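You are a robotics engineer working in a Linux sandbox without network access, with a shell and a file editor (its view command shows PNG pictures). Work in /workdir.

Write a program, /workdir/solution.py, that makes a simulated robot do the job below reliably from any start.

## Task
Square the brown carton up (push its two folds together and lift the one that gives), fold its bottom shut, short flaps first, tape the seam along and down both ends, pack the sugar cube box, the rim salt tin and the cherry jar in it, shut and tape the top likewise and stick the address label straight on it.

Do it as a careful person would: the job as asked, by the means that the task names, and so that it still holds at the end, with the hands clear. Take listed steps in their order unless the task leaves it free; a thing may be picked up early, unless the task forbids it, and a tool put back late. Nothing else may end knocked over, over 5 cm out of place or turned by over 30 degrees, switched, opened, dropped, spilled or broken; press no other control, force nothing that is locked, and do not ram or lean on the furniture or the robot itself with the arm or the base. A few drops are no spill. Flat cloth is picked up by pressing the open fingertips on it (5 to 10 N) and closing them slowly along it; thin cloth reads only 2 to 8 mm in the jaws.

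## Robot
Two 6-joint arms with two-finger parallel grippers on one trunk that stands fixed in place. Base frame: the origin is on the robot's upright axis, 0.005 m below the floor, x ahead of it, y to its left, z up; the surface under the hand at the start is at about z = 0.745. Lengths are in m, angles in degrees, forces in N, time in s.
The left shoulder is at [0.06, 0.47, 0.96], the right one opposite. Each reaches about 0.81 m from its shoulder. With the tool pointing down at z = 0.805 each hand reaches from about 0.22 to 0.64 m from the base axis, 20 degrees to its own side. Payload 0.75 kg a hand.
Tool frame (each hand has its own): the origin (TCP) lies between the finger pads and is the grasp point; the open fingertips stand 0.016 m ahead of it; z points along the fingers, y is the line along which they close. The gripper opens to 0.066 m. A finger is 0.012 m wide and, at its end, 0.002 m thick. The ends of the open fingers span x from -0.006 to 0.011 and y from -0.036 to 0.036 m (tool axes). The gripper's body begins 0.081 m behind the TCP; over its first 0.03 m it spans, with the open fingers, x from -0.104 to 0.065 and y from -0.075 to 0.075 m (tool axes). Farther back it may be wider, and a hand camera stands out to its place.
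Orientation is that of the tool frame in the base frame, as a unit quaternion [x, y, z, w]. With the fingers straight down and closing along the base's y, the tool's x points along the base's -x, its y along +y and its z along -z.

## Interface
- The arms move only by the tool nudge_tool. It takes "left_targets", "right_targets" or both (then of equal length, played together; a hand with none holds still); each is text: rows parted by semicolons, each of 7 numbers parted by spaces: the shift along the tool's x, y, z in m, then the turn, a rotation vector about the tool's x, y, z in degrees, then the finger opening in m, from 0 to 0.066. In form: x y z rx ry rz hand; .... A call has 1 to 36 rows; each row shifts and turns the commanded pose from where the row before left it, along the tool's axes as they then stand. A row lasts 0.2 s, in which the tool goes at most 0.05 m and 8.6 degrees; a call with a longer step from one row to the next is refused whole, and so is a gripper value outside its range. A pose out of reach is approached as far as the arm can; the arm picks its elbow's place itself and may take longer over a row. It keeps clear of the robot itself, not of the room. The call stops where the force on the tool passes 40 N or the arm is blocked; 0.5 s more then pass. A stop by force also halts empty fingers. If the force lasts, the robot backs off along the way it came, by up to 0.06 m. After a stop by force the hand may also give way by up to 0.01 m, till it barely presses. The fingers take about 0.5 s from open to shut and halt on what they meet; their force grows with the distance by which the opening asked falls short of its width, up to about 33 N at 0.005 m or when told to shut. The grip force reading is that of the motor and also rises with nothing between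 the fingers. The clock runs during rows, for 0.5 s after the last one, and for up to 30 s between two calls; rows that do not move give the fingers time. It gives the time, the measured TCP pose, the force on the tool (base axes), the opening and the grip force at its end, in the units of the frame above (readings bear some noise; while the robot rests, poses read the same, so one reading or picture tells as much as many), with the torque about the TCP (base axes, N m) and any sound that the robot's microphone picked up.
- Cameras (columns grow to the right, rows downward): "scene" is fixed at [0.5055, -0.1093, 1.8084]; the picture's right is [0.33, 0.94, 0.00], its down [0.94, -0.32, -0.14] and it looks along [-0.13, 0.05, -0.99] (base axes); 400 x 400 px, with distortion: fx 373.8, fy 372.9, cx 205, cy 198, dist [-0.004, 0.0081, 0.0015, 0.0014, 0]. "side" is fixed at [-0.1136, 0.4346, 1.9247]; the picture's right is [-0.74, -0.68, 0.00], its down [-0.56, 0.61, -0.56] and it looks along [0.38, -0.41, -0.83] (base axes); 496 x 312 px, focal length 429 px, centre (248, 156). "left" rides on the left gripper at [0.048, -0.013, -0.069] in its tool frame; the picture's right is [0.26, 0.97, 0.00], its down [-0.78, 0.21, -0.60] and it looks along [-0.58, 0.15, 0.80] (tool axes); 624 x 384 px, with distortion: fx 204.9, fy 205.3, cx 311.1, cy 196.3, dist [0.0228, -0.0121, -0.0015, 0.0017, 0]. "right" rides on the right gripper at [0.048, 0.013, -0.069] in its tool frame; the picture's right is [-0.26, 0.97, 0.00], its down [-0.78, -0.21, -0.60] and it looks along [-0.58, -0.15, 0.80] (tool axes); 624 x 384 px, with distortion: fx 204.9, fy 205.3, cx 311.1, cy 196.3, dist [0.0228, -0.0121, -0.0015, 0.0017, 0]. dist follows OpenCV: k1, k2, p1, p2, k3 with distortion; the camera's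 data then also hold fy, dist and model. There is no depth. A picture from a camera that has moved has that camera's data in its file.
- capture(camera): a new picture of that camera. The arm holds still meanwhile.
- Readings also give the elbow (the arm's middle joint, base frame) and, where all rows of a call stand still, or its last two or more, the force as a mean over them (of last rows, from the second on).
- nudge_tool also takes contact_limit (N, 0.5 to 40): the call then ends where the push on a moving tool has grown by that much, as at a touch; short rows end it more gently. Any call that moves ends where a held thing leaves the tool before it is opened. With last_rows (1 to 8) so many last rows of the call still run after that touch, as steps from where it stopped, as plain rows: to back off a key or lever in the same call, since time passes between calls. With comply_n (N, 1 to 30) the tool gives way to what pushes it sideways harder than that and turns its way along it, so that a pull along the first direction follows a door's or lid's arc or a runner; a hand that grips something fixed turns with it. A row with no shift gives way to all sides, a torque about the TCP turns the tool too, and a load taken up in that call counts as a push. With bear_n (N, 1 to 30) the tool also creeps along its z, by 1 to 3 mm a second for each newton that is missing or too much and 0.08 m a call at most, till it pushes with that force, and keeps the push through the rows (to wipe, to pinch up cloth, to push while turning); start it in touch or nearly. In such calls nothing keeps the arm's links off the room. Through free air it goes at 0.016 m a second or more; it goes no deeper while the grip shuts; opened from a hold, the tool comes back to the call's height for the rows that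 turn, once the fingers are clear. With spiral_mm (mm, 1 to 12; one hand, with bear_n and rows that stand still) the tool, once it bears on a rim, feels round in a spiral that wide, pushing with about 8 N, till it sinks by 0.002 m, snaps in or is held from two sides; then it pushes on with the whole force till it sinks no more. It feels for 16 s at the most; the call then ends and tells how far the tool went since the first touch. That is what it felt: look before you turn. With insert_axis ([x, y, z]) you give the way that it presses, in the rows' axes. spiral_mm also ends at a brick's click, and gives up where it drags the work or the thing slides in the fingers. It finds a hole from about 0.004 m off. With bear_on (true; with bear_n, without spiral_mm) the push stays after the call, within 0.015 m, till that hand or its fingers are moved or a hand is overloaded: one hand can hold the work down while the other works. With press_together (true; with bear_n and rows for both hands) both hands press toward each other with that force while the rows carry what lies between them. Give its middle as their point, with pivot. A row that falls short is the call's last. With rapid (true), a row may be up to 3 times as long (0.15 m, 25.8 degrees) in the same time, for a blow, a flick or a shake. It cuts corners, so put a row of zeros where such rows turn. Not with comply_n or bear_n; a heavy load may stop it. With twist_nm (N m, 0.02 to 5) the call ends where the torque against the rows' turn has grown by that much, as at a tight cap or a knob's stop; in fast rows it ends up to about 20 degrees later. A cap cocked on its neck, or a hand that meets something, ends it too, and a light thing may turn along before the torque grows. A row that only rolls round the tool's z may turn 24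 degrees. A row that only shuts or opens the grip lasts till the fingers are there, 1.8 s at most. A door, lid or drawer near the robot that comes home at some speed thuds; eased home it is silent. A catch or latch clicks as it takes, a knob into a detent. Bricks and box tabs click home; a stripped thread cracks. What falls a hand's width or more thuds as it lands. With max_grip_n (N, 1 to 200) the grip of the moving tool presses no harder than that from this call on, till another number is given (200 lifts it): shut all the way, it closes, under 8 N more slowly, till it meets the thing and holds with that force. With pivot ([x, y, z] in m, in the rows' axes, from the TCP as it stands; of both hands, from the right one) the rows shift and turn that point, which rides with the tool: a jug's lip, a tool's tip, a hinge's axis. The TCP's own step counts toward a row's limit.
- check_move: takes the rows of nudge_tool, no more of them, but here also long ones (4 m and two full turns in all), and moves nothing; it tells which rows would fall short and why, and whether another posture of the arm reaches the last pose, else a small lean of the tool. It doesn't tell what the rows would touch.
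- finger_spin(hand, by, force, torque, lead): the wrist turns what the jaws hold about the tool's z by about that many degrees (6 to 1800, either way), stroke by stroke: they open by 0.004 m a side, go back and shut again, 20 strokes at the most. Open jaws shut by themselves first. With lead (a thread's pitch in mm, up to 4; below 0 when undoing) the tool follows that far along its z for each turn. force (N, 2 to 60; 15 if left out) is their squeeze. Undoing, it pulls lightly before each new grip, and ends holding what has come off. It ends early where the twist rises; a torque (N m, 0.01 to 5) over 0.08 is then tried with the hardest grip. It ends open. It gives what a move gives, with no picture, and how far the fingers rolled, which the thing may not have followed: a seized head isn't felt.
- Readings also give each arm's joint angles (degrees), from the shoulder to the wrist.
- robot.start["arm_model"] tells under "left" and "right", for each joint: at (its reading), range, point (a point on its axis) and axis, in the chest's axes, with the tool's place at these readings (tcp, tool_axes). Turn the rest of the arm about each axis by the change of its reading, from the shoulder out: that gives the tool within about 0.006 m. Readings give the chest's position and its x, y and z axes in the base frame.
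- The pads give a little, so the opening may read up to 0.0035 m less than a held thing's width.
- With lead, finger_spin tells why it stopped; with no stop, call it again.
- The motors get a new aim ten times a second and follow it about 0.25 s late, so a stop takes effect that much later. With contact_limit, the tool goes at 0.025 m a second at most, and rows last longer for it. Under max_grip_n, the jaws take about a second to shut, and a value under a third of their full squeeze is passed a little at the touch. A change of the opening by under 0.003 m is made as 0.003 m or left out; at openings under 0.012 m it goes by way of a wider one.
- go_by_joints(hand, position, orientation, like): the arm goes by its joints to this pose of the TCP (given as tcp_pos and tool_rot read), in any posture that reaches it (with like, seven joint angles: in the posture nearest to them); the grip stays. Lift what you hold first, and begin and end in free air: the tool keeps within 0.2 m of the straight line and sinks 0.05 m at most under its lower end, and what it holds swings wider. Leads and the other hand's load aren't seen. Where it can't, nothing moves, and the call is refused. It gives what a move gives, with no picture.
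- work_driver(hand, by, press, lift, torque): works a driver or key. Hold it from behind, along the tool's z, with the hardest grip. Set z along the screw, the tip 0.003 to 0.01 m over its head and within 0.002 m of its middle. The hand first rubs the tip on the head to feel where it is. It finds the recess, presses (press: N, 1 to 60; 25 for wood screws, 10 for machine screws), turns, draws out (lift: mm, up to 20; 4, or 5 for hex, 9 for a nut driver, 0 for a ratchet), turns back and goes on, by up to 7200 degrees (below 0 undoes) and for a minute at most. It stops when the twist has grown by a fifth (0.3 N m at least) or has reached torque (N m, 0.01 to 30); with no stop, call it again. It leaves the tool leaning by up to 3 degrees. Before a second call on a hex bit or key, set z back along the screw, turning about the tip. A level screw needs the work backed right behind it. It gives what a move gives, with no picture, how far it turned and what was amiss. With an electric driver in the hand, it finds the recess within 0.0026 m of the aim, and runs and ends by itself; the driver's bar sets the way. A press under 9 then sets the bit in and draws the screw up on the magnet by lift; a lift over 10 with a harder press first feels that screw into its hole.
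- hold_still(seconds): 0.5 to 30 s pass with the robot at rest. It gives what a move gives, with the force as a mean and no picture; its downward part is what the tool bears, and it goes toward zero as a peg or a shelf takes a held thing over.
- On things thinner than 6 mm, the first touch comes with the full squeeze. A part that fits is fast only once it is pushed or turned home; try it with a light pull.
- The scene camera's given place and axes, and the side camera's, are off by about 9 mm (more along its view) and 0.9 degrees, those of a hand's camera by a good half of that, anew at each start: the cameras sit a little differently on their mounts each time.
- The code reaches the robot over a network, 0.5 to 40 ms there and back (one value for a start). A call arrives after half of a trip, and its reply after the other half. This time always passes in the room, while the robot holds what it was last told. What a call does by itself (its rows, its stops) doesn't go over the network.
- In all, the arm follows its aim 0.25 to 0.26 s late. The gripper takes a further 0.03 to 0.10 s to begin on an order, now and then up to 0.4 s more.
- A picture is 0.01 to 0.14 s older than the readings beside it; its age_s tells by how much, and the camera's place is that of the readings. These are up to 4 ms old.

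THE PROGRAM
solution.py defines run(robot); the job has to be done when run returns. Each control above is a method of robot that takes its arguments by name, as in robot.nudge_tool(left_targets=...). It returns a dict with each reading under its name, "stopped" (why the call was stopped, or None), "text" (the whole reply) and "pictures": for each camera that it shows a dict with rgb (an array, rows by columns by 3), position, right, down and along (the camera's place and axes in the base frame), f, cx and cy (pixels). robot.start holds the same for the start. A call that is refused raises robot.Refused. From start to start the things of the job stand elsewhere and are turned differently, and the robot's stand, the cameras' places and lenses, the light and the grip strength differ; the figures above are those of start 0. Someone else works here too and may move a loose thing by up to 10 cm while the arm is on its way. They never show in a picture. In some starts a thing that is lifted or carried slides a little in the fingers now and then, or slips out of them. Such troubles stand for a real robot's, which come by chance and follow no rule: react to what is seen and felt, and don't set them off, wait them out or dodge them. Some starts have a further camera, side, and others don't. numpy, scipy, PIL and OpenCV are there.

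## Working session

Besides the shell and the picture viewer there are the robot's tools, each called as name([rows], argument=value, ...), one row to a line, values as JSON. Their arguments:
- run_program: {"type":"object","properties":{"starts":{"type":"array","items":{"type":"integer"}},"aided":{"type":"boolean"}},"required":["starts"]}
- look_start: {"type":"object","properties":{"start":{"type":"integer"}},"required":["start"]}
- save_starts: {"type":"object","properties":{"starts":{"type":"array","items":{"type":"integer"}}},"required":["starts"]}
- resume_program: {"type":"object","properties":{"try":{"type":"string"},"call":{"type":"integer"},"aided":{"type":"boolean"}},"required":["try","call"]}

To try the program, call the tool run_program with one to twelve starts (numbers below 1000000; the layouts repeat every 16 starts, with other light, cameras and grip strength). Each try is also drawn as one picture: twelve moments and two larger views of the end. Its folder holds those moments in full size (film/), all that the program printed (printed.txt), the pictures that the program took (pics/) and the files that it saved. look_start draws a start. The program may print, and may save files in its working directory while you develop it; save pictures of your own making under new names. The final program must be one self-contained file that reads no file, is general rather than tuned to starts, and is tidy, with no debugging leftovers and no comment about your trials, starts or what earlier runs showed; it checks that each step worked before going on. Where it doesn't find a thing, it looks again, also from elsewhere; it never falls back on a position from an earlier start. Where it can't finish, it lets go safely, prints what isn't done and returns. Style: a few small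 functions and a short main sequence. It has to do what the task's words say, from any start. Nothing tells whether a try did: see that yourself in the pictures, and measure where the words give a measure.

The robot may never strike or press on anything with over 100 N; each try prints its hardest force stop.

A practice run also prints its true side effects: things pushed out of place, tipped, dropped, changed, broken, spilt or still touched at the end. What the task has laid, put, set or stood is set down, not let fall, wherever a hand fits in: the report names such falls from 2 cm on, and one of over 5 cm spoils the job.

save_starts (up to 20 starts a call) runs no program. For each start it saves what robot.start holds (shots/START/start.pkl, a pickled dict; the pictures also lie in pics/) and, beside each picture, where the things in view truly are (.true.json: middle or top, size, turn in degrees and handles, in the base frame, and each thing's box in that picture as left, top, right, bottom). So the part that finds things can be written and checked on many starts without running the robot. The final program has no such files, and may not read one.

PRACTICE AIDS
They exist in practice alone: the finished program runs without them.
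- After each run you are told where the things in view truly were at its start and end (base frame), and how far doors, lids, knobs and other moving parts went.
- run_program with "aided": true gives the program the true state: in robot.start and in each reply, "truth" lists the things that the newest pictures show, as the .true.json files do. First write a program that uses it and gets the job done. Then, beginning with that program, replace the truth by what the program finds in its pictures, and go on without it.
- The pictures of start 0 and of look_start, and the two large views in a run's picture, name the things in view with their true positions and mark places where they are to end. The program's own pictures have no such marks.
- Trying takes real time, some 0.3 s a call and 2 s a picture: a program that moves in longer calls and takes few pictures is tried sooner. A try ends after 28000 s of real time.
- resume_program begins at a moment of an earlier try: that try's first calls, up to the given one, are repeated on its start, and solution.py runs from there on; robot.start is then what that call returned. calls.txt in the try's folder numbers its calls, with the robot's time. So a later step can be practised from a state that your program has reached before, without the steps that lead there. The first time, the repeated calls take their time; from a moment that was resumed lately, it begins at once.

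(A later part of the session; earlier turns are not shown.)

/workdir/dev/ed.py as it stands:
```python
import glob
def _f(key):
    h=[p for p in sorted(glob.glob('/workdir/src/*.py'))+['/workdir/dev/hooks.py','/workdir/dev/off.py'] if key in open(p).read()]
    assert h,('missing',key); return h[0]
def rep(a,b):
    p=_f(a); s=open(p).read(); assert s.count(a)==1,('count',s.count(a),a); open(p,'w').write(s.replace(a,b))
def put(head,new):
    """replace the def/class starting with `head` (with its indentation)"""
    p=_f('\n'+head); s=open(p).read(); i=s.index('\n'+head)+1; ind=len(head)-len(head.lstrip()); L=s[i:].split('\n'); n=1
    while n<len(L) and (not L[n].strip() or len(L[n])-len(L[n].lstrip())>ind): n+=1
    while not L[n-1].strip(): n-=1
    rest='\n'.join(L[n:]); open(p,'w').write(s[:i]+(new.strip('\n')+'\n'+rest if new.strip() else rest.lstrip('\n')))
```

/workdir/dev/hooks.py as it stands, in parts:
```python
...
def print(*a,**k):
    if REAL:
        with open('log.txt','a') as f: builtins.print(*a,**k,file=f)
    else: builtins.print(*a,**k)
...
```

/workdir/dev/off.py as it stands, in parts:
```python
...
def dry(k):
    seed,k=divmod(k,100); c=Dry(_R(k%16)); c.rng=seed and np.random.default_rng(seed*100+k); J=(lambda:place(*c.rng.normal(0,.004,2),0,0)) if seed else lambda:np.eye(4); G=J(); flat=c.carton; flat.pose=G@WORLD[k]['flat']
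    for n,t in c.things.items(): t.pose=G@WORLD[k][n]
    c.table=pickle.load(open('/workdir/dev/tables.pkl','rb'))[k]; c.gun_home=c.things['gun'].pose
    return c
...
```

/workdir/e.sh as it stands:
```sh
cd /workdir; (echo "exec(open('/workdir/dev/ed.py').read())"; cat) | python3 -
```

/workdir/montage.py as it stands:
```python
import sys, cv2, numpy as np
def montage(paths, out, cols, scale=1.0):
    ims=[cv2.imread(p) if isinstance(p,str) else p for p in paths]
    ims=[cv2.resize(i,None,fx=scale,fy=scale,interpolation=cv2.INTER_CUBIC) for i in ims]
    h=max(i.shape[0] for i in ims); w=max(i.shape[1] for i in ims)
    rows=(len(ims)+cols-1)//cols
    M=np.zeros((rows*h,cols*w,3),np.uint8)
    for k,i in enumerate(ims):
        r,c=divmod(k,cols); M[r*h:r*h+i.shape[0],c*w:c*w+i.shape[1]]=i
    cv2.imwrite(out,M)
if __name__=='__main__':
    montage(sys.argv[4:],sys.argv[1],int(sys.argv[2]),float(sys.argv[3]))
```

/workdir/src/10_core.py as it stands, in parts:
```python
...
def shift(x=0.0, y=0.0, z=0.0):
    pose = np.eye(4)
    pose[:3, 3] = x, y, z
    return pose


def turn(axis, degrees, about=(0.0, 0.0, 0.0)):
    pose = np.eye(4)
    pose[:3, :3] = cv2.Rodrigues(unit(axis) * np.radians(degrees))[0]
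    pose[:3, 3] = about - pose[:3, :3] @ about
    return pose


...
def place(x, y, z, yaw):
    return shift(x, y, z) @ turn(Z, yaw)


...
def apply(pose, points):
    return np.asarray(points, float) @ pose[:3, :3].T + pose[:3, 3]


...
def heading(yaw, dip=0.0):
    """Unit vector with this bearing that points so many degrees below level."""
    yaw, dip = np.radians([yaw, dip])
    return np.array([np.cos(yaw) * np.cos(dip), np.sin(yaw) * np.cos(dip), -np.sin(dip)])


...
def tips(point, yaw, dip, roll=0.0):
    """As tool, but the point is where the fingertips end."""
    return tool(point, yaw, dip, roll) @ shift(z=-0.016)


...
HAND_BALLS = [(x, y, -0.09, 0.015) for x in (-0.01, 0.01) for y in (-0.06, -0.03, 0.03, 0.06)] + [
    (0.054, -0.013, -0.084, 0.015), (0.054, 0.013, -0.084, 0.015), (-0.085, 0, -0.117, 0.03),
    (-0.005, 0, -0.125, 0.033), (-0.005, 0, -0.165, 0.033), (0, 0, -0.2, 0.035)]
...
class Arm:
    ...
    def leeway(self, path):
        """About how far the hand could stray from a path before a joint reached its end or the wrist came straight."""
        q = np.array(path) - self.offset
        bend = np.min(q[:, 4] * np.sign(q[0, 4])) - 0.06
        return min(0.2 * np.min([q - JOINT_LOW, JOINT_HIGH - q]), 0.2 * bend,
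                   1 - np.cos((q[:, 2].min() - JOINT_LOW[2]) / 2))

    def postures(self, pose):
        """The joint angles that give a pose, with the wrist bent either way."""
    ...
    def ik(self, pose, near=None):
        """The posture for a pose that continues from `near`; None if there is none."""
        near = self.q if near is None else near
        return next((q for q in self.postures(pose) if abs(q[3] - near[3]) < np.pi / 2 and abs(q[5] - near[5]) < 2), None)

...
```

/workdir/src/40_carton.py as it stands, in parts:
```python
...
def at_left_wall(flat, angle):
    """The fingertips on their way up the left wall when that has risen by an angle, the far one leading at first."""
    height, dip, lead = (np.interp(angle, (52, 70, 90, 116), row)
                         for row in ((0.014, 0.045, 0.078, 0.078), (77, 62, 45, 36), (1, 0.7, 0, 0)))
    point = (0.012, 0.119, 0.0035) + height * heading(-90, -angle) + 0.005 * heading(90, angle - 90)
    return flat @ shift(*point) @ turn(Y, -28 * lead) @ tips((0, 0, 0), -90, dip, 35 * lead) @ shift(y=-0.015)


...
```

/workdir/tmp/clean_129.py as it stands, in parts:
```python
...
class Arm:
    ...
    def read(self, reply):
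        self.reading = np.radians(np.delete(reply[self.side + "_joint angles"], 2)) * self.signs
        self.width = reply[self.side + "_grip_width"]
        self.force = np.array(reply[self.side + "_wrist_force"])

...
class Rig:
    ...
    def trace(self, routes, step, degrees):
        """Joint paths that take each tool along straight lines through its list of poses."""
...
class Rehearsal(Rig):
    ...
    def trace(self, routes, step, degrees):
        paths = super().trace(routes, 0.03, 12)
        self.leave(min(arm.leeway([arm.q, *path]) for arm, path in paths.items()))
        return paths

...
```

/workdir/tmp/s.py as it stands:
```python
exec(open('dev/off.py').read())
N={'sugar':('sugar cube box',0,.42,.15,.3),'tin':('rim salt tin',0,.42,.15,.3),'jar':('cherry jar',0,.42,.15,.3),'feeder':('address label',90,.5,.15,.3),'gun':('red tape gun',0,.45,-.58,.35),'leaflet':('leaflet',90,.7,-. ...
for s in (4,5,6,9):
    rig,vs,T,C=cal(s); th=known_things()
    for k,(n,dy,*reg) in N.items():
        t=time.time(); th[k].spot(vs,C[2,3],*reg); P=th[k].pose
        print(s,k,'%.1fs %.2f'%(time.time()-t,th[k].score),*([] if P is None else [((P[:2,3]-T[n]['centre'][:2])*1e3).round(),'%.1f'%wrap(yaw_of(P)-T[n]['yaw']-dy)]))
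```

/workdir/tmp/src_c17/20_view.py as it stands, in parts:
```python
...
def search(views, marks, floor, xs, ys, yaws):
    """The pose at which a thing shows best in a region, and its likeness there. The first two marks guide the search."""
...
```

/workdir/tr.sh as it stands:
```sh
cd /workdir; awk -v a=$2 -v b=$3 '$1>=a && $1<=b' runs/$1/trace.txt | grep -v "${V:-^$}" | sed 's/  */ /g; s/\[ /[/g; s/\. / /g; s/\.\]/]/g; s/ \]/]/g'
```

```bash
cd /workdir; sh tr.sh 135_start249 119 142; ls runs/135_start249/pics | sed -n 1,200p | tr '\n' ' ' | cut -c1-1500; echo; grep -h "open_f l\|bend_p" runs/13[5]_start*/log.txt runs/120_start*/log.txt | sed 's/  */ /g; s/ fl .*//; s/\. / /g' | awk '{printf "%s | ", $0; if ($2=="bend_p" && ++n%3==0) print ""}' | sed 's/open_f//g; s/bend_p//g; s/err //g' | cut -c1-420
```

```text
119 open_flat l[357 -69 806] e[-3.6 10.5 -21.6] f[5 -2 -13] w29.9 r[402 -315 941] e[22.1 -34.9 4] f[12 -31 2] w66.2
126 open_flat l[370 -75 830] e[3.5 5.7 -9.5] f[12 -11 -10] w29.9 r[368 -257 930] e[1.8 -7.3 -5] f[3 -7 5] w65.9
128 open_flat l[362 -69 834] e[3.5 2.4 -3.1] f[12 -14 -7] w29.9 r[386 -265 931] e[1.2 0.7 -0.1] f[-13 -4 -2] w65.9
129 open_flat l[358 -65 831] e[-0.4 -0.1 -2] f[10 -15 -8] w29.9 r[385 -261 928] e[0.3 4 2.5] f[4 2 11] w65.2
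130 open_flat l[362 -59 827] e[-0.2 0.4 -0.8] f[2 -4 3] w29.9 r[386 -255 923] e[1.4 4.4 5.3] f[-6 -1 7] w65.5
132 bear r[388 -255 922] e[2.6 4.8 4.7] f[0 3 12] w65.2
133 bear r[387 -254 922] e[2.5 6.1 4.1] f[-3 1 11] w65.2
134 bend_past_sq l[353 51 957] e[-0.7 -0.3 0.2] f[12 -11 -3] w29.9 r[387 -254 921] e[2.4 6.1 3.4] f[-4 0 10] w65.2
136 bend_past_sq r[387 -215 893] e[6.6 -3.1 13.6] f[-6 -13 26] w65.9
138 bend_past_sq r[393 -340 955] e[-0.9 0.5 -1.4] f[12 4 -4] w65.9
140 rise l[347 57 1159] e[-1.2 1.4 -0.6] f[-1 0 -7] w29.9 r[384 -343 1160] e[-0.7 -1.7 0.1] f[2 1 -7] w65.9
141 rise l[347 57 1161] e[-1.6 0.9 0.6] f[5 -2 -2] w65.9 r[385 -343 1162] e[-0.3 -1.7 1.5] f[3 2 -5] w65.9
142 swing l[293 -35 1159] e[0.5 -0.5 -1.2] f[-10 22 -16] w65.9
000_left.json 000_left.png 000_right.json 000_right.png 000_scene.json 000_scene.png 000_side.json 000_side.png 007_left.json 007_left.png 008_right.json 008_right.png 011_left.json 011_left.png 012_right.json 012_right.png 013_scene.json 013_scene.png 016_left.json 016_left.png 017_right.json 017_right.png 021_left.json 021_left.png 022_right.json 022_right.png 026_left.json 026_left.png 027_right.json 027_right.png 031_left.json 031_left.png 032_right.json 032_right.png 036_left.json 036_left.png 037_right.json 037_right.png 041_left.json 041_left.png 042_right.json 042_right.png 043_scene.json 043_scene.png 052_left.json 052_left.png 053_right.json 053_right.png 054_scene.json 054_scene.png 101_left.json 101_left.png 102_right.json 102_right.png 103_scene.json 103_scene.png 128_side.json 128_side.png 131_side.json 131_side.png 133_side.json 133_side.png 139_side.json 139_side.png 149_side.json 149_side.png 153_side.json 153_side.png 158_side.json 158_side.png 160_side.json 160_side.png 162_side.json 162_side.png 170_left.json 170_left.png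 171_right.json 171_right.png 172_scene.json 172_scene.png 173_side.json 173_side.png 189_right.json 189_right.png 190_left.json 190_left.png 191_scene.json 191_scene.png 198_left.json 198_left.png 199_right.json 199_right.png 200_scene.json 200_scene.png 201_side.json 201_side.png 218_right.json 218_right.png 219_left.json 219_left.png 220_scene.json 220_scene.png 227_left.json 227_left.png 228_right.json 228_right.png 229_scene.json 229_

#113  l[7 3 3.] r[ 3 -1 3.] [-3 15 -1.] yaw -1.3 th 50 | #118  l[ 5 2 -1.] r[ 3 -3 2.] [ -8 -46 -1.] yaw -1.3 th 86 | #121  l[ 4 1 -1.] r[ 4 -2 -1.] [-10 -84 -0.] yaw 0.7 th 104 | #125  l[ 4 4 -5.] r[ 3 -1 1.] [ -8 -109 -1.] yaw 0.7 th 116 | #129  l[ 1 0 -1.] [ -9 -110 -1.] yaw 0.7 th 117 | #131  r[ 2 -3 2.] [ -8 -107 -1.] yaw 0.7 th 135 | #133  r[2 0 2.] [ -8 -100 -1.] yaw 0.7 th 82 | 
#111  l[8 5 2.] r[ 3 -4 4.] [-3 18 -1.] yaw -0.1 th 47 | #116  l[ 3 4 -4.] r[ 2 -4 -1.] [ -7 -21 -1.] yaw -0.1 th 85 | #119  l[ 2 4 -7.] r[ 3 -5 -1.] [ -7 -37 0.] yaw -0.1 th 100 | #123  l[ 2 3 -4.] r[ 3 -4 0.] [ -7 -47 -1.] yaw 0.9 th 116 | #127  l[-1 2 -1.] [ -6 -47 -1.] yaw 0.9 th 117 | #129  r[ 3 -3 2.] [ -4 -47 -1.] yaw 0.9 th 135 | #131  r[ 0 -0 2.] [ -4 -42 -1.] yaw -0.1 th 82 | 
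#112  l[7 6 3.] r[ 3 -1 2.] [-7 14 3.] yaw 0.5 th 48 | #117  l[ 2 5 -4.] r[ 1 -1 -3.] [-10 -15 3.] yaw 0.5 th 85 | #120  l[ 3 4 -6.] r[ 4 -2 -3.] [ -8 -27 5.] yaw 0.5 th 102 | #124  l[ 2 4 -4.] r[ 3 -2 -3.] [ -9 -23 3.] yaw -0.5 th 117 | #128  l[-0 0 -1.] [ -9 -24 3.] yaw 0.5 th 117 | #130  r[ 2 -2 1.] [ -8 -21 3.] yaw 0.5 th 135 | #132  r[ 2 -0 2.] [ -8 -16 3.] yaw -0.5 th 82 | 
#113  l[6 3 3.] r[ 3 -4 3.] [-8 11 -1.] yaw 1.1 th 49 | #118  l[ 2 7 -10.] r[ 8 -20 2.] [ -8 -23 10.] yaw -2.9 th 82 | #127  l[ 4 5 -9.] r[ 1 -7 -5.] [ 28 -70 9.] yaw -4.9 th 122 | #131  l[-0 0 -1.] r[2 4 5.] [ 50 -68 -1.] yaw -0.9 th 119 | #135  l[-1 -0 0.] [ 51 -70 -1.] yaw 0.1 th 121 | #137  r[ 6 -4 14.] [ 52 -68 0.] yaw 0.1 th 135 | #139  r[-1 1 -1.] [ 40 -141 12.] yaw 1.1 th 110 | 
#110  l[10 7 2.] r[ 4 -3 2.] [-5 18 0.] yaw 0.2 th 48 | #115  l[ 6 10 -12.] r[ 9 -17 -1.] [-4 -4 9.] yaw -3.8 th 81 | #118  l[ 1 4 -5.] r[ 2 -1 -3.] [ -6 -33 2.] yaw -0.8 th 106 | #122  l[ 2 4 -4.] r[ 4 -1 -1.] [ -8 -21 0.] yaw 0.2 th 118 | #126  l[ 1 1 -1.] [ -8 -21 0.] yaw 0.2 th 119 | #128  r[ 4 -1 4.] [ -4 -16 0.] yaw 0.2 th 135 | #130  r[ 1 2 -1.] [ -4 -13 0.] yaw 0.2 th 83 | 
#112  l[6 5 2.] r[ 3 -2 1.] [-12 15 -2.] yaw 1.0 th 48 | #117  l[ 4 3 -3.] r[ 0 -2 -3.] [-12 -30 -2.] yaw -0.0 th 86 | #120  l[ 4 2 -1.] r[ 2 -2 -3.] [-12 -50 0.] yaw -0.0 th 104 | #124  l[ 0 3 -5.] r[ 1 -2 -2.] [-13 -51 -2.] yaw 1.0 th 116 | #128  l[ 0 1 -1.] [-14 -52 -2.] yaw 1.0 th 117 | #130  r[ 1 -1 1.] [-12 -47 -2.] yaw 1.0 th 135 | #132  r[-1 1 0.] [-13 -45 -2.] yaw -0.0 th 82 | 
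#120  l[4 5 2.] r[ 2 -2 2.] [-6 13 -2.] yaw -1.1 th 48 | #125  l[ 3 3 -1.] r[ 1 -3 -1.] [ -8 -31 -2.] yaw -3.1 th 88 | #128  l[ 2 2 -2.] r[ 1 -3 -1.] [-12 -47 0.] yaw -1.1 th 102 | #132  l[-0 3 -3.] r[ 1 -2 0.] [-13 -51 -2.] yaw -0.1 th 115 | #136  l[-2 1 -1.] [-13 -52 -2.] yaw -0.1 th 117 | #138  r[-0 -2 2.] [-12 -50 -2.] yaw -0.1 th 135 | #140  r[-1 -0 1.] [-12 -46 -2.] yaw -0.1 th 82 | 
#203  l[6 6 2.] r[ 2 -3 3.] [-11 13 2.] yaw -0.1 th 48 | #208  l[ 2 5 -4.] r[ 1 -3 -0.] [-13 -16 2.] yaw -0.1 th 84 | #211  l[ 1 4 -6.] r[ 1 -3 -1.] [-13 -29 4.] yaw -1.1 th 101 | #215  l[-2 3 -5.] r[ 1 -1 0.] [-12 -24 2.] yaw -0.1 th 116 | #219  l[0 0 1.] [-12 -23 2.] yaw -0.1 th 116 | #221  r[-1 -2 1.] [-12 -22 2.] yaw -0.1 th 135 | #223  r[-0 -0 1.] [-12 -19 2.] yaw -0.1 th 81 | 
#71  l[-0 0 2.] r[ 2 -6 3.] [-8 9 -3.] yaw 0.0 th 49 | #76  l[ -8 7 -14.] r[ 3 -25 3.] [-15 -18 7.] yaw -4.0 th 79 | #85  l[ 4 6 -12.] r[ 2 -17 -3.] [ 1 -83 20.] yaw -3.0 th 129 | #89  l[-1 -0 0.] r[0 7 5.] [ 7 -66 -3.] yaw -1.0 th 120 | #93  l[-1 -0 -2.] [ 7 -83 -3.] yaw -1.0 th 126 | #95  r[ 5 -12 15.] [ 12 -73 -3.] yaw -1.0 th 135 | #97  r[ 0 -1 -1.] [ 11 -70 -3.] yaw 0.0 th 87 | 
#155  l[3 2 2.] r[ 2 -4 1.] [-7 11 0.] yaw 1.4 th 49 | #160  l[ 3 6 -4.] r[ 1 -4 0.] [ -6 -15 2.] yaw -0.6 th 85 | #163  l[ 1 5 -6.] r[ 1 -3 -2.] [ -6 -29 3.] yaw -0.6 th 102 | #167  l[ 2 4 -3.] r[ 2 -3 -2.] [ -6 -27 0.] yaw 0.4 th 118 | #171  l[-0 3 -2.] [ -5 -28 0.] yaw 0.4 th 119 | #173  r[ 2 -3 2.] [ -3 -21 0.] yaw 0.4 th 135 | #175  r[0 0 0.] [ -3 -18 0.] yaw 0.4 th 83 | 
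#109  l[8 5 2.] r[ 1 -2 3.] [-6 15 -4.] yaw 1.2 th 49 | #114  l[ 3 6 -6.] r[ 1 -2 2.] [ -8 -15 -3.] yaw 1.2 th 86 | #117  l[ 1 5 -8.] r[ 2 -2 -1.] [ -6 -29 -2.] yaw 0.2 th 103 | #121  l[-1 3 -6.] r[ 2 -1 -1.] [ -6 -23 -4.] yaw 1.2 th 117 | #125  l[-1 2 -2.] [ -5 -22 -4.] yaw 1.2 th 118 | #127  r[ 1 -1 3.] [ -4 -18 -4.] yaw 1.2 th 135 | #129  r[0 0 0.] [ -5 -12 -4.] yaw 0.2 th 82 | 
#112  l[2 2 2.] r[ 1 -3 1.] [-5 9 -5.] yaw -0.0 th 49 | #117  l[ 2 3 -6.] r[ 1 -3 2.] [ -3 -39 -4.] yaw -1.0 th 85 | #120  l[ 2 4 -8.] r[ 1 -2 1.] [ -3 -65 -3.] yaw -1.0 th 101 | #124  l[ 2 3 -4.] r[-0 -2 -1.] [ -5 -85 -5.] yaw -0.0 th 116 | #128  l[ 0 2 -3.] [ -6 -86 -5.] yaw -0.0 th 118 | #130  r[-0 -3 1.] [ -5 -82 -5.] yaw -0.0 th 135 | #132  r[ 0 1 -1.] [ -4 -77 -5.] yaw -0.0 th 82 | 
#162  l[7 5 2.] r[ 1 -2 2.] [-8 12 2.] yaw -0.1 th 48 | #165  l[ 0 4 -5.] r[ 2 -1 -0.] [ -8 -18 2.] yaw -0.1 th 114 | #169  l[-1 -0 -1.] [ -8 -20 2.] yaw -0.1 th 115 | #171  r[ 0 -1 0.] [ -8 -20 2.] yaw -0.1 th 135 | #173  r[-1 1 -0.] [ -8 -16 2.] yaw -0.1 th 80 | 
#73  l[7 4 2.] r[ 3 -3 3.] [-14 12 -2.] yaw 0.8 th 48 | #76  l[ 2 4 -5.] r[ 2 -2 0.] [-12 -43 -2.] yaw -0.2 th 112 | #80  l[-0 2 -1.] [-12 -45 -2.] yaw -0.2 th 114 | #82  r[ 0 -2 2.] [-13 -50 -2.] yaw -0.2 th 135 | #84  r[-1 -1 2.] [-12 -46 -2.] yaw -0.2 th 80 | 
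#72  l[7 5 2.] r[ 2 -3 3.] [-15 11 -1.] yaw -0.7 th 49 | #75  l[ 5 4 -3.] r[ 3 -2 1.] [ -15 -106 -1.] yaw 0.3 th 113 | #79  l[-1 1 -4.] [ -16 -108 -1.] yaw 0.3 th 114 | #81  r[0 0 1.] [ -17 -107 -1.] yaw 0.3 th 135 | #83  r[-0 2 0.] [ -15 -103 -1.] yaw 0.3 th 80 | 
#73  l[2 1 3.] r[ 3 -5 5.] [-9 10 -5.] yaw -0.0 th 49 | #76  l[-0 4 -5.] r[-1 -4 0.] [-10 -43 -5.] yaw -0.0 th 112 | #80  l[-0 2 -3.] [-10 -46 -5.] yaw -0.0 th 115 | #82  r[-1 -1 1.] [-11 -47 -4.] yaw -0.0 th 135 | #84  r[ 0 -1 2.] [-10 -43 -5.] yaw 1.0 th 80 | 
#109  l[3 2 1.] r[ 2 -4 2.] [-10 15 1.] yaw 0.6 th 48 | #112  l[ 3 1 -2.] r[ 2 -5 0.] [ -8 -73 1.] yaw 0.6 th 113 | #116  l[1 1 1.] [ -9 -75 1.] yaw 0.6 th 115 | #118  r[ 0 -4 2.] [ -9 -77 1.] yaw 0.6 th 135 | #120  r[ 2 -2 2.] [ -8 -72 1.] yaw 0.6 th 80 | 
#110  l[10 6 2.] r[ 2 -3 3.] [-14 15 -3.] yaw 0.5 th 48 | #113  l[ 3 3 -6.] r[ 3 -3 -0.] [-15 -43 -3.] yaw 0.5 th 112 | #117  l[ 0 -0 -3.] [-15 -46 -3.] yaw 0.5 th 114 | #119  r[ 1 -1 1.] [-15 -47 -3.] yaw 0.5 th 135 | #121  r[2 0 2.] [-15 -45 -3.] yaw 0.5 th 80 | 
#114  l[7 3 2.] r[ 2 -3 1.] [-5 14 2.] yaw -0.3 th 48 | #117  l[-0 4 -5.] r[ 3 -0 -1.] [ -7 -12 2.] yaw 0.7 th 112 | #121  l[1 0 0.] [ -6 -13 2.] yaw 0.7 th 113 | #123  r[ 0 -2 1.] [ -7 -19 2.] yaw 0.7 th 135 | #125  r[2 0 2.] [ -7 -15 2.] yaw -0.3 th 80 | 
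#221  l[1 3 2.] r[ 2 -3 1.] [-5 14 1.] yaw 1.1 th 48 | #224  l[-1 3 -1.] r[ 3 -2 -0.] [ -3 -13 1.] yaw 1.1 th 112 | #228  l[-3 3 0.] [ -2 -15 1.] yaw 1.1 th 113 | #230  r[ 1 -1 1.] [ -3 -18 1.] yaw 1.1 th 135 | #232  r[ 1 -2 1.] [ -3 -14 1.] yaw 1.1 th 80 | 
#110  l[9 4 2.] r[ 3 -4 4.] [-7 13 -2.] yaw 1.1 th 49 | #113  l[ 2 4 -6.] r[ 3 -2 0.] [ -6 -11 -2.] yaw 0.1 th 112 | #117  l[-1 3 -3.] [ -6 -15 -2.] yaw 1.1 th 115 | #119  r[ 4 -0 2.] [ -4 -17 -2.] yaw 0.1 th 135 | #121  r[0 1 2.] [ -5 -13 -2.] yaw 0.1 th 80 | 
#113  l[6 2 3.] r[ 4 -3 3.] [-6 12 -1.] yaw 0.9 th 49 | #116  l[ 3 2 -2.] r[ 2 -4 2.] [ -4 -46 -1.] yaw -0.1 th 113 | #120  l[ 0 -1 1.] [ -5 -48 -1.] yaw 0.9 th 114 | #122  r[-0 -1 2.] [ -4 -47 -1.] yaw -0.1 th 135 | #124  r[-3 -2 0.] [ -4 -42 -1.] yaw -0.1 th 80 | 
#111  l[8 5 2.] r[ 2 -2 2.] [-13 17 -2.] yaw -1.7 th 49 | #114  l[ 5 5 -4.] r[ 2 -1 -0.] [ -21 -101 -2.] yaw 0.3 th 113 | #118  l[ 2 1 -0.] [ -20 -103 -2.] yaw 0.3 th 115 | #120  r[2 0 2.] [ -21 -103 -2.] yaw 0.3 th 135 | #122  r[1 1 1.] [ -21 -100 -2.] yaw 1.3 th 80 | 
#121  l[7 7 2.] r[ 2 -2 2.] [-7 15 -3.] yaw 0.4 th 46 | #313  l[1 2 2.] r[ 1 -0 1.] [-11 11 -4.] yaw 0.4 th 49 | #444  l[4 2 3.] r[ 3 -0 2.] [-7 11 -4.] yaw 0.3 th 49 | #450  l[ 1 4 -3.] r[ 3 -1 1.] [ -5 -10 -4.] yaw 0.3 th 111 | #454  l[0 1 2.] [ -6 -11 -4.] yaw 0.3 th 112 | #456  r[1 0 2.] [ -5 -20 -4.] yaw 0.3 th 135 | #458  r[-0 -0 0.] [ -5 -19 -4.] yaw 0.3 th 80 | 
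```

```bash
cd /workdir; cat > dev/of.py <<'E'
import sys,re,glob,numpy as np
for d in sorted(sum([glob.glob('runs/%s_start*'%b) for b in sys.argv[1:]],[])):
    try: L=[l for l in open(d+'/trace.txt') if l.split()[1]=='open_flat']
    except: continue
    out=[]
    for l in L[:10]:
        e=re.findall(r'e\[([^\]]*)\]',l); 
        if len(e)<2: continue
        a,b=[np.array(x.split(),float) for x in e]; out.append('%d,%d'%(a[2],b[1]))
    log=open(d+'/log.txt').read(); m=re.findall(r'\?open_flat \d+s \[(.*?)\] ',log)
    if out: print(d[5:].replace('_start','_'),m[:1],' '.join(out))
E
python3 dev/of.py 116 117 120 12[1-9] 13[0-5]; diff <(sed -n '/^def open_flat/,/^def lay_out/p' tmp/clean_129.py) <(sed -n '/^def open_flat/,/^def lay_out/p' src/40_carton.py); ls runs/120_start229 | head -30 | tr '\n' ' '
```

```text
116_0 ['(0.403 -0.181 1) 0 0.06'] 1,-1 -4,0
116_20 ['(0.368 -0.176 4) 0 0.03'] 1,-4 -3,-2
116_23 ['(0.356 -0.182 9) 0 0.12'] 2,-3 -4,-1
116_27 ['(0.362 -0.176 4) 0 0.03'] 3,-2 -5,-1
116_28 ['(0.364 -0.180 4) 0 0.12'] 1,-3 -4,-2
116_29 ['(0.380 -0.178 5) 0 0.03'] 2,-4 -3,-2
116_3 ['(0.378 -0.162 22) 0.025 0.03'] 1,-4 -4,-2
116_33 ['(0.395 -0.180 6) 0 0.06'] 2,-3 -3,-2
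116_41 ['(0.368 -0.208 15) 0 0.12'] 3,-3 -2,-3
116_58 ['(0.373 -0.203 6) 0 0.06'] 2,-3 -3,-2
116_6 ['(0.357 -0.153 -5) -0.025 0.03'] 1,-1 -4,0
116_7 ['(0.378 -0.076 -5) -0.025 0.03'] 3,-2 -3,0
117_209 ['(0.343 -0.181 3) 0.025 0.09'] 2,-4 -3,-3
117_210 ['(0.358 -0.156 2) 0 0.12'] 3,-2 -4,-2
117_213 ['(0.469 -0.124 2) 0 0.03'] 1,-7 -2,-3
117_216 ['(0.414 -0.205 3) -0.025 0.03'] 2,-3 -5,-2
117_217 ['(0.373 -0.180 5) -0.025 0.12'] 2,-3 -4,-2
117_218 ['(0.377 -0.202 6) 0 0.06'] 1,-3 -2,-3
117_219 ['(0.368 -0.171 2) -0.025 0.12'] 1,-4 -3,-1
117_220 ['(0.373 -0.195 2) 0 0.12'] 2,-2 -3,-1
117_222 ['(0.383 -0.133 13) 0.025 0.09'] 2,-5 -3,-2
117_223 ['(0.413 -0.131 12) 0.025 0.06'] 2,-4 -3,-1
117_28 ['(0.377 -0.196 1) 0 0.12'] 1,-2 -2,-1
117_31 ['(0.398 -0.127 -6) -0.025 0.03'] 2,-2 -4,-2
120_224 ['(0.407 -0.182 -1) -0.025 0.03'] 2,-2 -4,0
120_225 ['(0.343 -0.179 3) 0.025 0.06'] 2,-3 -4,-1
120_226 ['(0.361 -0.158 2) 0 0.12'] 2,-2 -3,-1
120_227 ['(0.377 -0.160 22) 0.025 0.06'] 2,-3 -5,-3
120_228 ['(0.386 -0.170 10) -0.025 0.09'] 1,-3 -2,-4
120_229 ['(0.427 -0.181 4) 0 0.06'] 1,-3 -5,-3
120_230 ['(0.356 -0.154 -5) -0.025 0.03'] 2,-3 -4,0
120_231 ['(0.369 -0.178 6) 0 0.03'] 2,-2 -1,-1
120_232 ['(0.426 -0.204 5) -0.025 0.03'] 2,-3 -6,-1
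120_233 ['(0.375 -0.181 6) 0 0.06'] 3,-2 -2,-3
120_236 ['(0.371 -0.193 3) 0 0.12'] 2,-1 -3,-1
120_239 ['(0.385 -0.176 -6) 0 0.03'] 1,-2 0,0 2,0 -1,-1 3,0 -3,-1
121_239 [] 2,-2 2,-4
122_239 [] 2,-2 -1,-1
123_239 [] 2,-4 -4,-21
124_239 [] 2,-4 3,-3 0,-3 -2,-4 -1,-4 -2,-4 -5,-4 -5,-4 -7,-3 -2,-3
135_236 ['(0.376 -0.196 1) 0 0.12'] 2,-1 3,-1 4,-2 -1,-4 0,-2 -1,-2 -1,-1 -3,-1 -3,-2 -5,0
135_244 ['(0.381 -0.149 3) -0.025 0.06'] 2,-3 1,-3 0,-4 -2,-4 -4,-3 -5,-3 -6,-4 -6,-5 -4,-5 -4,-3
135_246 ['(0.355 -0.153 -5) -0.025 0.03'] 2,-1 2,0 0,-2 -3,-2 -4,-1 -4,-2 -6,-2 -5,-2 -3,-2 -3,-2
135_249 ['(0.377 -0.179 6) 0 0.06'] 2,-4 2,-3 0,-3 -4,-6 -10,-19 -21,-34 -9,-7 -3,0 -2,4 0,4
135_253 ['(0.385 -0.178 4) 0 0.03'] 2,-3 3,-2 0,-2 -6,-5 -12,-16 -7,-1 -4,-1 -4,-1 -6,0 -3,0
135_254 ['(0.354 -0.126 -4) -0.025 0.06'] 1,-2 2,-2 0,-1 -6,-2 -2,-2 -5,-2 -1,-2 -6,-1 -5,-2 -4,-2
135_255 ['(0.361 -0.100 -2) 0 0.06'] 2,-2 2,-2 0,-3 -6,-6 -1,-3 -3,-1 -1,-3 -3,-2 -2,-2 -3,-1
135_256 ['(0.406 -0.190 -2) -0.025 0.03'] 2,-2 3,-2 2,-3 -1,-3 -4,-3 -4,-2 -5,-2 -5,-1 -4,-1 -4,0
135_259 ['(0.379 -0.160 22) 0.025 0.06'] 1,-5 0,-3 -2,-5 -5,-8 -14,-22 -17,-41 -11,-14 -7,-1 -1,4 0,6
135_263 ['(0.358 -0.176 3) 0 0.03'] 2,-3 1,-2 0,-3 -5,-5 -4,-4 -4,-3 -6,-3 -6,-3 -5,-3 -3,-3
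135_264 ['(0.409 -0.204 2) -0.025 0.03'] 2,-2 3,-1 0,-2 -4,-3 -5,-2 -5,-1 -7,-1 -6,-1 -6,-1 -6,0
135_266 ['(0.387 -0.227 13) -0.025 0.09'] 2,-3 4,-2 0,-2 -5,-4 -5,-2 -6,-1 -8,-1 -9,-1 -9,-1 -4,-1
calls.txt crease195.pkl crease583.pkl fail461.pkl fail496.pkl fail795.pkl fail820.pkl fail845.pkl fail870.pkl fail895.pkl film film.png joints.pkl label787.pkl loc130.pkl loc161.pkl loc178.pkl loc195.pkl loc222.pkl loc256.pkl loc317.pkl loc347.pkl loc377.pkl loc426.pkl loc46.pkl loc481.pkl loc513.pkl loc539.pkl loc566.pkl loc583.pkl 
```

```bash
cd /workdir; cat > tmp/a.py <<'E'
exec(open('dev/off.py').read())
B=np.array(HAND_BALLS)
for angle,lead in zip(range(52, 117, 8), (0, 3, 5, 5, 5, 5, 4, 2, 0)):
    P=at_left_wall(np.eye(4),angle); pts=apply(P,B[:,:3]); o=[]
    for th in (angle,angle+lead,angle+lead+5):
        n=heading(90,th-90); u=heading(-90,-th); d=(pts-(0,.119,.0035))@n-B[:,3]-.004; j=d.argmin()
        o.append('%d: %.0f ball%d x%.0f h%.0f'%(th,d[j]*1e3,j,pts[j,0]*1e3,(pts[j]-(0,.119,.0035))@u*1e3))
    print(angle,o,(apply(P,[(0,s*.015,.016) for s in (-1,1)])*1e3).round().tolist())
E
python3 tmp/a.py; python3 - <<'E'
import cv2,numpy as np
ims=[]
for r,ns in (('249',(133,139,149,153)),):
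    for n in ns:
        im=cv2.imread('/workdir/runs/135_start%s/pics/%d_side.png'%(r,n)); ims.append(cv2.resize(im[60:240,140:350],None,fx=3,fy=3,interpolation=cv2.INTER_CUBIC))
cv2.imwrite('/workdir/tmp/m.png',np.vstack([np.hstack(ims[:2]),np.hstack(ims[2:])]))
E
```

```text
52 ['52: 8 ball10 x-109 h109', '52: 8 ball10 x-109 h109', '57: -2 ball10 x-109 h113'] [[-8.0, 131.0, 3.0], [12.0, 114.0, 18.0]]
60 ['60: 12 ball10 x-100 h133', '63: 5 ball10 x-100 h135', '68: -7 ball10 x-100 h138'] [[-10.0, 124.0, 15.0], [12.0, 109.0, 30.0]]
68 ['68: 14 ball10 x-88 h157', '73: -0 ball10 x-88 h161', '78: -14 ball10 x-88 h163'] [[-11.0, 120.0, 29.0], [12.0, 108.0, 44.0]]
76 ['76: 13 ball10 x-63 h188', '81: -4 ball10 x-63 h192', '86: -21 ball10 x-63 h194'] [[-15.0, 118.0, 46.0], [12.0, 111.0, 58.0]]
84 ['84: 9 ball10 x-29 h216', '89: -10 ball10 x-29 h219', '94: -29 ball10 x-29 h221'] [[-17.0, 120.0, 66.0], [12.0, 117.0, 72.0]]
92 ['92: 1 ball10 x-3 h233', '97: -19 ball10 x-3 h235', '102: -40 ball10 x-3 h235'] [[-18.0, 127.0, 81.0], [12.0, 127.0, 81.0]]
100 ['100: -13 ball10 x-3 h235', '104: -29 ball10 x-3 h236', '109: -50 ball10 x-3 h235'] [[-18.0, 137.0, 79.0], [12.0, 137.0, 79.0]]
108 ['108: -27 ball10 x-3 h236', '110: -35 ball10 x-3 h236', '115: -56 ball10 x-3 h235'] [[-18.0, 148.0, 76.0], [12.0, 148.0, 76.0]]
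116 ['116: -42 ball10 x-3 h235', '116: -42 ball10 x-3 h235', '121: -62 ball10 x-3 h234'] [[-18.0, 158.0, 71.0], [12.0, 158.0, 71.0]]
```

View /workdir/tmp/m.png

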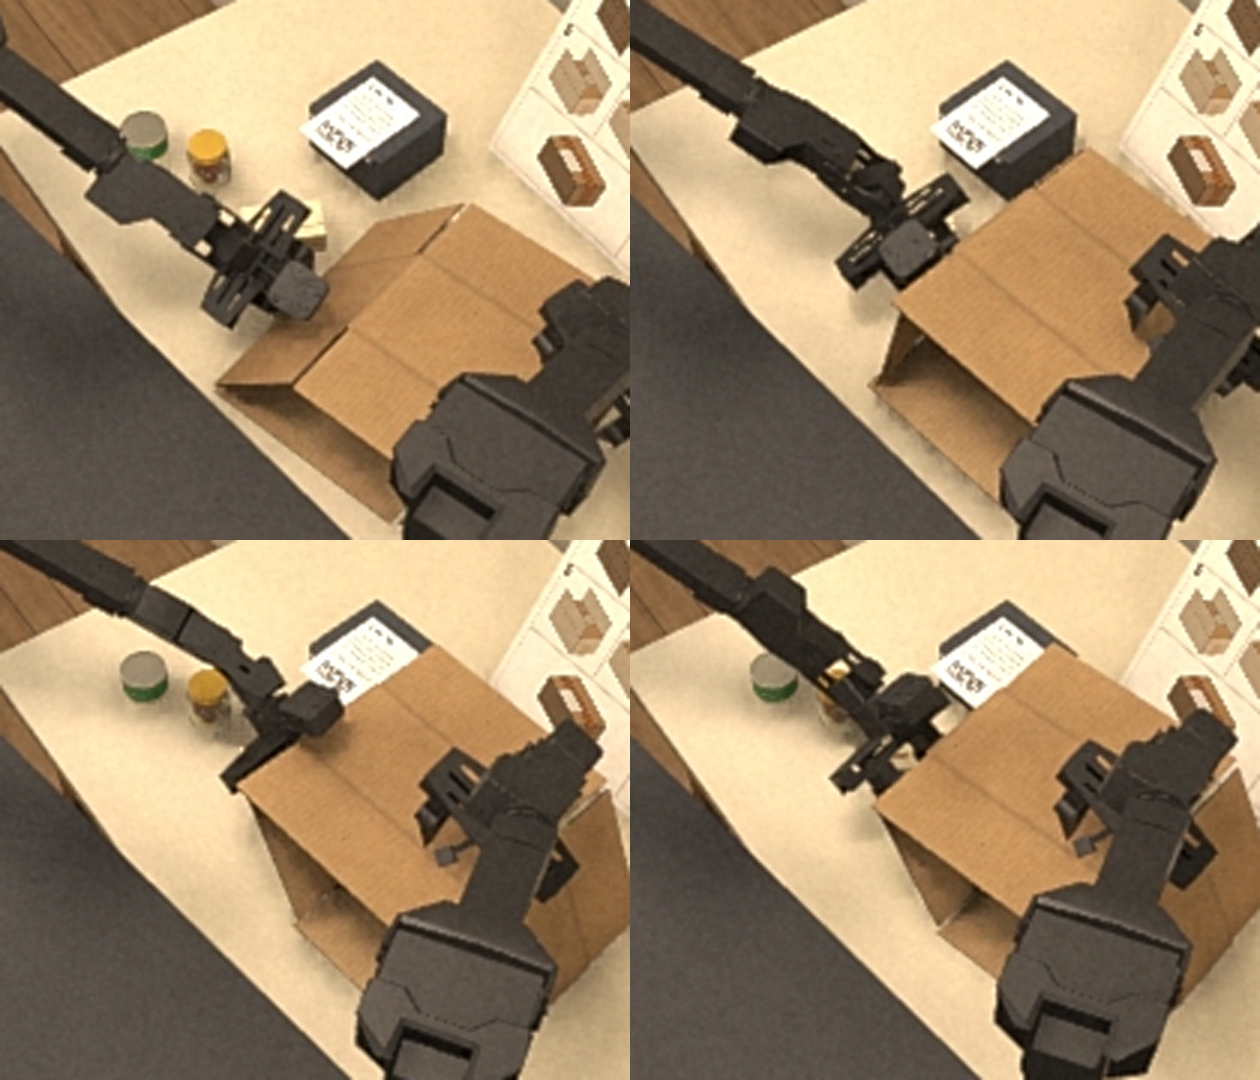

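```bash
cd /workdir; cat > tmp/a.py <<'E'
exec(open('dev/off.py').read())
B=np.array(HAND_BALLS)
def wall(rows,A):
    def f(flat, angle):
        height, dip, lead = (np.interp(angle, A, row) for row in rows)
        point = (0.012, 0.119, 0.0035) + height * heading(-90, -angle) + 0.005 * heading(90, angle - 90)
        return flat @ shift(*point) @ turn(Y, -28 * lead) @ tips((0, 0, 0), -90, dip, 35 * lead) @ shift(y=-0.015)
    return f
c=dry(4); L=c.left
for rows,A in [(((0.014, 0.045, 0.078, 0.078), (77, 62, 45, 36), (1, 0.7, 0, 0)),(52,70,90,116)),
  (((0.014, 0.045, 0.078, 0.078), (77, 50, 42, 36), (1, 0.7, 0, 0)),(52,70,90,116)),
  (((0.014, 0.045, 0.078, 0.078), (73, 50, 42, 36), (1, 0.7, 0, 0)),(52,70,90,116)),
  (((0.014, 0.045, 0.078, 0.078), (73, 50, 42, 36), (1, 0.5, 0, 0)),(52,70,90,116)),
  (((0.014, 0.045, 0.078, 0.078), (73, 52, 42, 36), (1, 0.4, 0, 0)),(52,70,90,116)),
  ]:
    f=wall(rows,A); o=[];lo=[]
    for angle in range(52,117,4):
        th=angle+np.interp(angle,range(52, 117, 8), (0, 3, 5, 5, 5, 5, 4, 2, 0))+np.interp(angle,(52,70,100,116),(0,5,5,2))
        P=f(np.eye(4),angle); pts=apply(P,B[:,:3]); a=np.array([.119,.0035]); top=a+.17*heading(-90,-th)[1:]
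        poly=np.array([a,top,top-(.24,0),a-(.24,0)],np.float32)
        d=np.array([-cv2.pointPolygonTest(poly,tuple(p[1:]),True) for p in pts])-B[:,3]-.004; o.append('%d'%(d.min()*1e3)); lo.append('%d'%((pts[:,2]-B[:,3]).min()*1e3))
    lw=[]
    for fp in [(.377,-.179,6),(.379,-.16,22),(.355,-.153,-5),(.409,-.204,2),(.361,-.1,-2),(.387,-.227,13),(.469,-.124,2),(.343,-.181,3)]:
        F=place(fp[0],fp[1],.745,fp[2]); best=-1
        for q in L.postures(f(F,52)):
            p=[q]
            for angle in range(54,117,2):
                p.append(L.ik(f(F@shift(y=-.06*(angle-52)/64),angle),p[-1]))
                if p[-1] is None: break
            else: best=max(best,L.leeway(p))
        lw.append(int(best*1e3))
    print(' '.join(o),'| low',' '.join(lo[:8]),'| leeway',lw)
E
python3 tmp/a.py
```

```text
7 4 0 -5 -12 -15 -6 5 16 24 22 20 17 18 19 20 21 | low 55 61 67 72 78 86 90 92 | leeway [60, 6, 58, 35, 35, 12, 63, 61]
7 10 12 13 13 11 8 11 18 27 27 23 20 20 20 21 21 | low 55 58 60 61 62 68 72 77 | leeway [10, 1, 25, 35, 6, 12, 46, 4]
16 17 17 17 15 11 8 11 18 27 27 23 20 20 20 21 21 | low 51 54 57 59 61 68 72 77 | leeway [10, 1, 23, 42, 3, 26, 44, 4]
16 18 18 17 14 11 10 14 20 27 27 23 20 20 20 21 21 | low 51 56 61 66 67 69 74 79 | leeway [29, 3, 39, 43, 17, 26, 61, 25]
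16 18 16 13 9 8 10 14 20 27 27 23 20 20 20 21 21 | low 51 58 64 71 71 73 77 81 | leeway [47, 6, 50, 43, 27, 26, 68, 42]
```

```bash
cd /workdir; sh e.sh <<'E'
rep("(77, 62, 45, 36), (1, 0.7, 0, 0)","(73, 51, 42, 36), (1, 0.4, 0, 0)")
rep("abs(tube.skew) < 15","abs(tube.skew) < 22")
E
for D in runs/11[67]_start* runs/120_start* runs/135_start*; do echo -n "${D##*/}" | sed 's/_start/_/'; grep -h "gun  believed" $D/log.txt | python3 -c "
import sys,re
for l in sys.stdin:
    m=re.search(r'believed \[(.*?)\] (\S+) true \[(.*?)\] in (\S+) out (\S+) w (\S+)',l)
    if m: b=m[1].split(); t=m[3].split(); print(' |%d,%d %.0f/%d,%d %.0f'%(float(b[0]),float(b[2]),float(m[2]),float(t[0]),float(t[2]),float(m[5])),end='')
print()"; done
```

```text
116_0 |2,30 0/0,33 0 |2,18 -20/-5,23 -20 |6,20 -18/4,24 -18 |6,21 -18/0,26 -19
116_20 |0,33 1/5,33 0 |2,31 -3/2,25 -3 |3,31 -2/9,31 -2 |9,29 -6/9,22 -7
116_23 |5,27 -0/9,27 -1 |8,27 -1/7,24 -2 |2,31 1/6,32 0 |2,32 0/0,29 0
116_27 |11,22 -16/7,21 -18 |9,23 -17/14,25 -17 |11,22 -16/9,20 -18 |9,24 -18/16,25 -17
116_28
116_29 |3,31 -0/4,33 -0 |3,31 -1/2,27 -1 |3,30 1/4,32 0 |3,30 1/2,26 0
116_3 |6,28 0/0,26 -0 |6,28 -1/8,31 -0 |-2,27 0/-10,25 -1 |-3,27 -0/-2,31 0
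116_33 |8,20 -14/2,19 -15 |6,17 -20/7,20 -20 |7,28 -5/1,27 -6 |6,20 -19/8,23 -19
116_41 |4,14 -21/5,14 -21 |4,14 -21/3,13 -22 |1,28 -0/1,28 -0 |2,19 -16/0,18 -17
116_58 |7,31 1/11,28 -0 |7,31 0/8,27 -0 |7,31 -1/10,28 -2 |6,31 -2/7,27 -1
116_6 |-1,30 0/1,32 -0 |-1,30 0/-5,30 -1 |4,29 -2/6,32 -2 |4,18 -20/0,17 -20
116_7 |7,30 -0/9,30 -0 |7,16 -20/3,15 -20 |9,23 -17/10,23 -17 |9,23 -17/6,23 -18
117_209 |3,31 1/-2,29 0 |3,31 1/3,35 0 |4,30 0/-1,29 0 |4,30 1/4,34 0
117_210 |5,30 1/-4,28 -0 |9,8 -22/10,16 -22 |3,28 0/-7,26 -0 |2,27 -2/3,35 -2 |-3,31 1/-12,29 1 |-3,31 1/-2,39 1
117_213 |4,30 1/-1,27 0 |4,30 0/5,32 0 |3,29 1/-1,26 0 |3,29 0/5,32 1
117_216 |-1,12 -22/3,9 -23 |-1,12 -22/-1,7 -22 |1,14 -21/6,12 -22 |1,15 -21/0,9 -22
117_217 |7,31 1/7,32 0 |7,31 0/6,31 -0 |6,31 0/6,32 0 |6,31 0/5,31 1
117_218 |1,16 -20/5,15 -21 |1,16 -21/0,13 -20 |4,19 -19/8,18 -20 |10,17 -19/10,13 -19
117_219 |-1,31 1/-5,31 -0 |-1,32 0/1,36 0 |3,20 -18/0,20 -19 |3,20 -18/5,24 -19
117_220 |1,30 1/7,29 0 |1,30 1/3,24 1 |-1,27 0/5,25 0 |-1,27 0/2,21 0
117_222 |2,29 0/3,30 -0 |4,28 -1/3,27 -1 |2,27 0/4,28 0 |2,27 -0/1,26 0
117_223 |5,27 0/2,27 -0 |5,27 -0/5,30 -0 |7,33 1/4,34 0 |8,32 1/6,35 0
117_28 |2,12 -23/10,11 -23 |2,12 -22/0,5 -22
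117_31 |0,18 -20/-4,20 -20 |1,17 -20/-4,19 -20 |0,18 -20/-5,19 -20 |-1,23 -18/-5,23 -18 |-3,12 -23/-2,18 -23 |3,22 -18/-1,22 -18
120_224 |4,19 -19/2,23 -19 |4,19 -19/1,25 -19 |4,19 -19/2,22 -18 |4,20 -19/0,24 -20
120_225 |3,30 1/-3,29 1 |3,30 1/4,35 1 |5,30 1/-1,28 0 |5,30 1/7,34 0
120_226 |4,31 0/-6,31 -0 |4,31 -0/3,38 -1 |-1,31 1/-11,32 0 |-1,31 1/-2,40 0
120_227 |7,11 -22/0,11 -22 |7,12 -22/10,15 -21 |8,12 -21/1,11 -21 |8,12 -21/12,15 -21
120_228 |2,25 -11/7,26 -11 |2,25 -11/-2,20 -12 |0,30 1/5,32 1 |0,31 0/-1,26 0
120_229 |3,17 -20/0,14 -20 |3,12 -22/6,13 -22 |2,13 -21/0,10 -22 |2,13 -21/5,15 -21
120_230 |4,30 -0/6,32 -0 |4,30 -1/0,29 -2 |3,25 -16/6,25 -17 |3,23 -18/-1,23 -18
120_231 |6,21 -15/10,24 -16 |6,19 -18/1,20 -19 |5,31 0/10,33 -0 |5,31 -0/1,29 -1
120_232 |3,28 0/6,25 -1 |2,15 -21/5,11 -21 |2,27 -1/6,24 -2 |2,15 -21/3,12 -21
120_233 |2,26 -1/2,26 -1 |1,26 -1/1,26 -1 |1,30 -0/2,30 -1 |1,29 -0/1,29 -1
120_236 |1,29 -0/8,28 -0 |1,28 -1/2,21 -1
120_239 |2,19 -20/-1,17 -20 |2,19 -19/5,22 -20 |4,18 -20/1,14 -20 |4,18 -20/6,21 -20
135_236 |2,29 -1/9,29 -1 |2,28 -1/2,22 -2 |1,26 0/8,25 -0 |1,26 0/1,19 0
135_244 |4,33 1/9,32 0 |4,30 -5/4,24 -6 |5,30 1/10,29 0 |5,30 0/5,24 0
135_246 |0,30 0/2,32 -0 |1,25 -7/-4,25 -8 |2,32 -2/4,34 -2 |2,32 -2/-3,31 -2
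135_249
135_253 |2,32 -0/3,34 -1 |2,33 -0/2,29 -1 |4,30 0/4,32 0 |4,30 0/3,27 0
135_254 |3,22 -18/3,21 -19 |4,9 -23/4,7 -23
135_255 |6,29 1/2,28 -0 |6,29 -0/6,33 -0 |2,29 0/-2,28 -0 |1,30 -0/3,33 -0
135_256 |1,32 1/-2,34 1 |1,32 0/-3,37 -0
135_259 |2,29 1/-3,27 0 |2,29 -0/5,33 0 |5,23 -17/-2,20 -18 |5,23 -17/9,26 -18
135_263 |4,20 -19/10,22 -19 |4,20 -19/1,18 -19 |3,32 -0/8,33 -1 |3,29 -4/0,26 -4
135_264 |4,17 -20/8,13 -20 |4,17 -20/5,12 -19
135_266 |2,28 0/6,23 -1 |1,28 -0/5,23 -1 |2,27 -0/6,22 -0 |2,14 -19/3,12 -19
```

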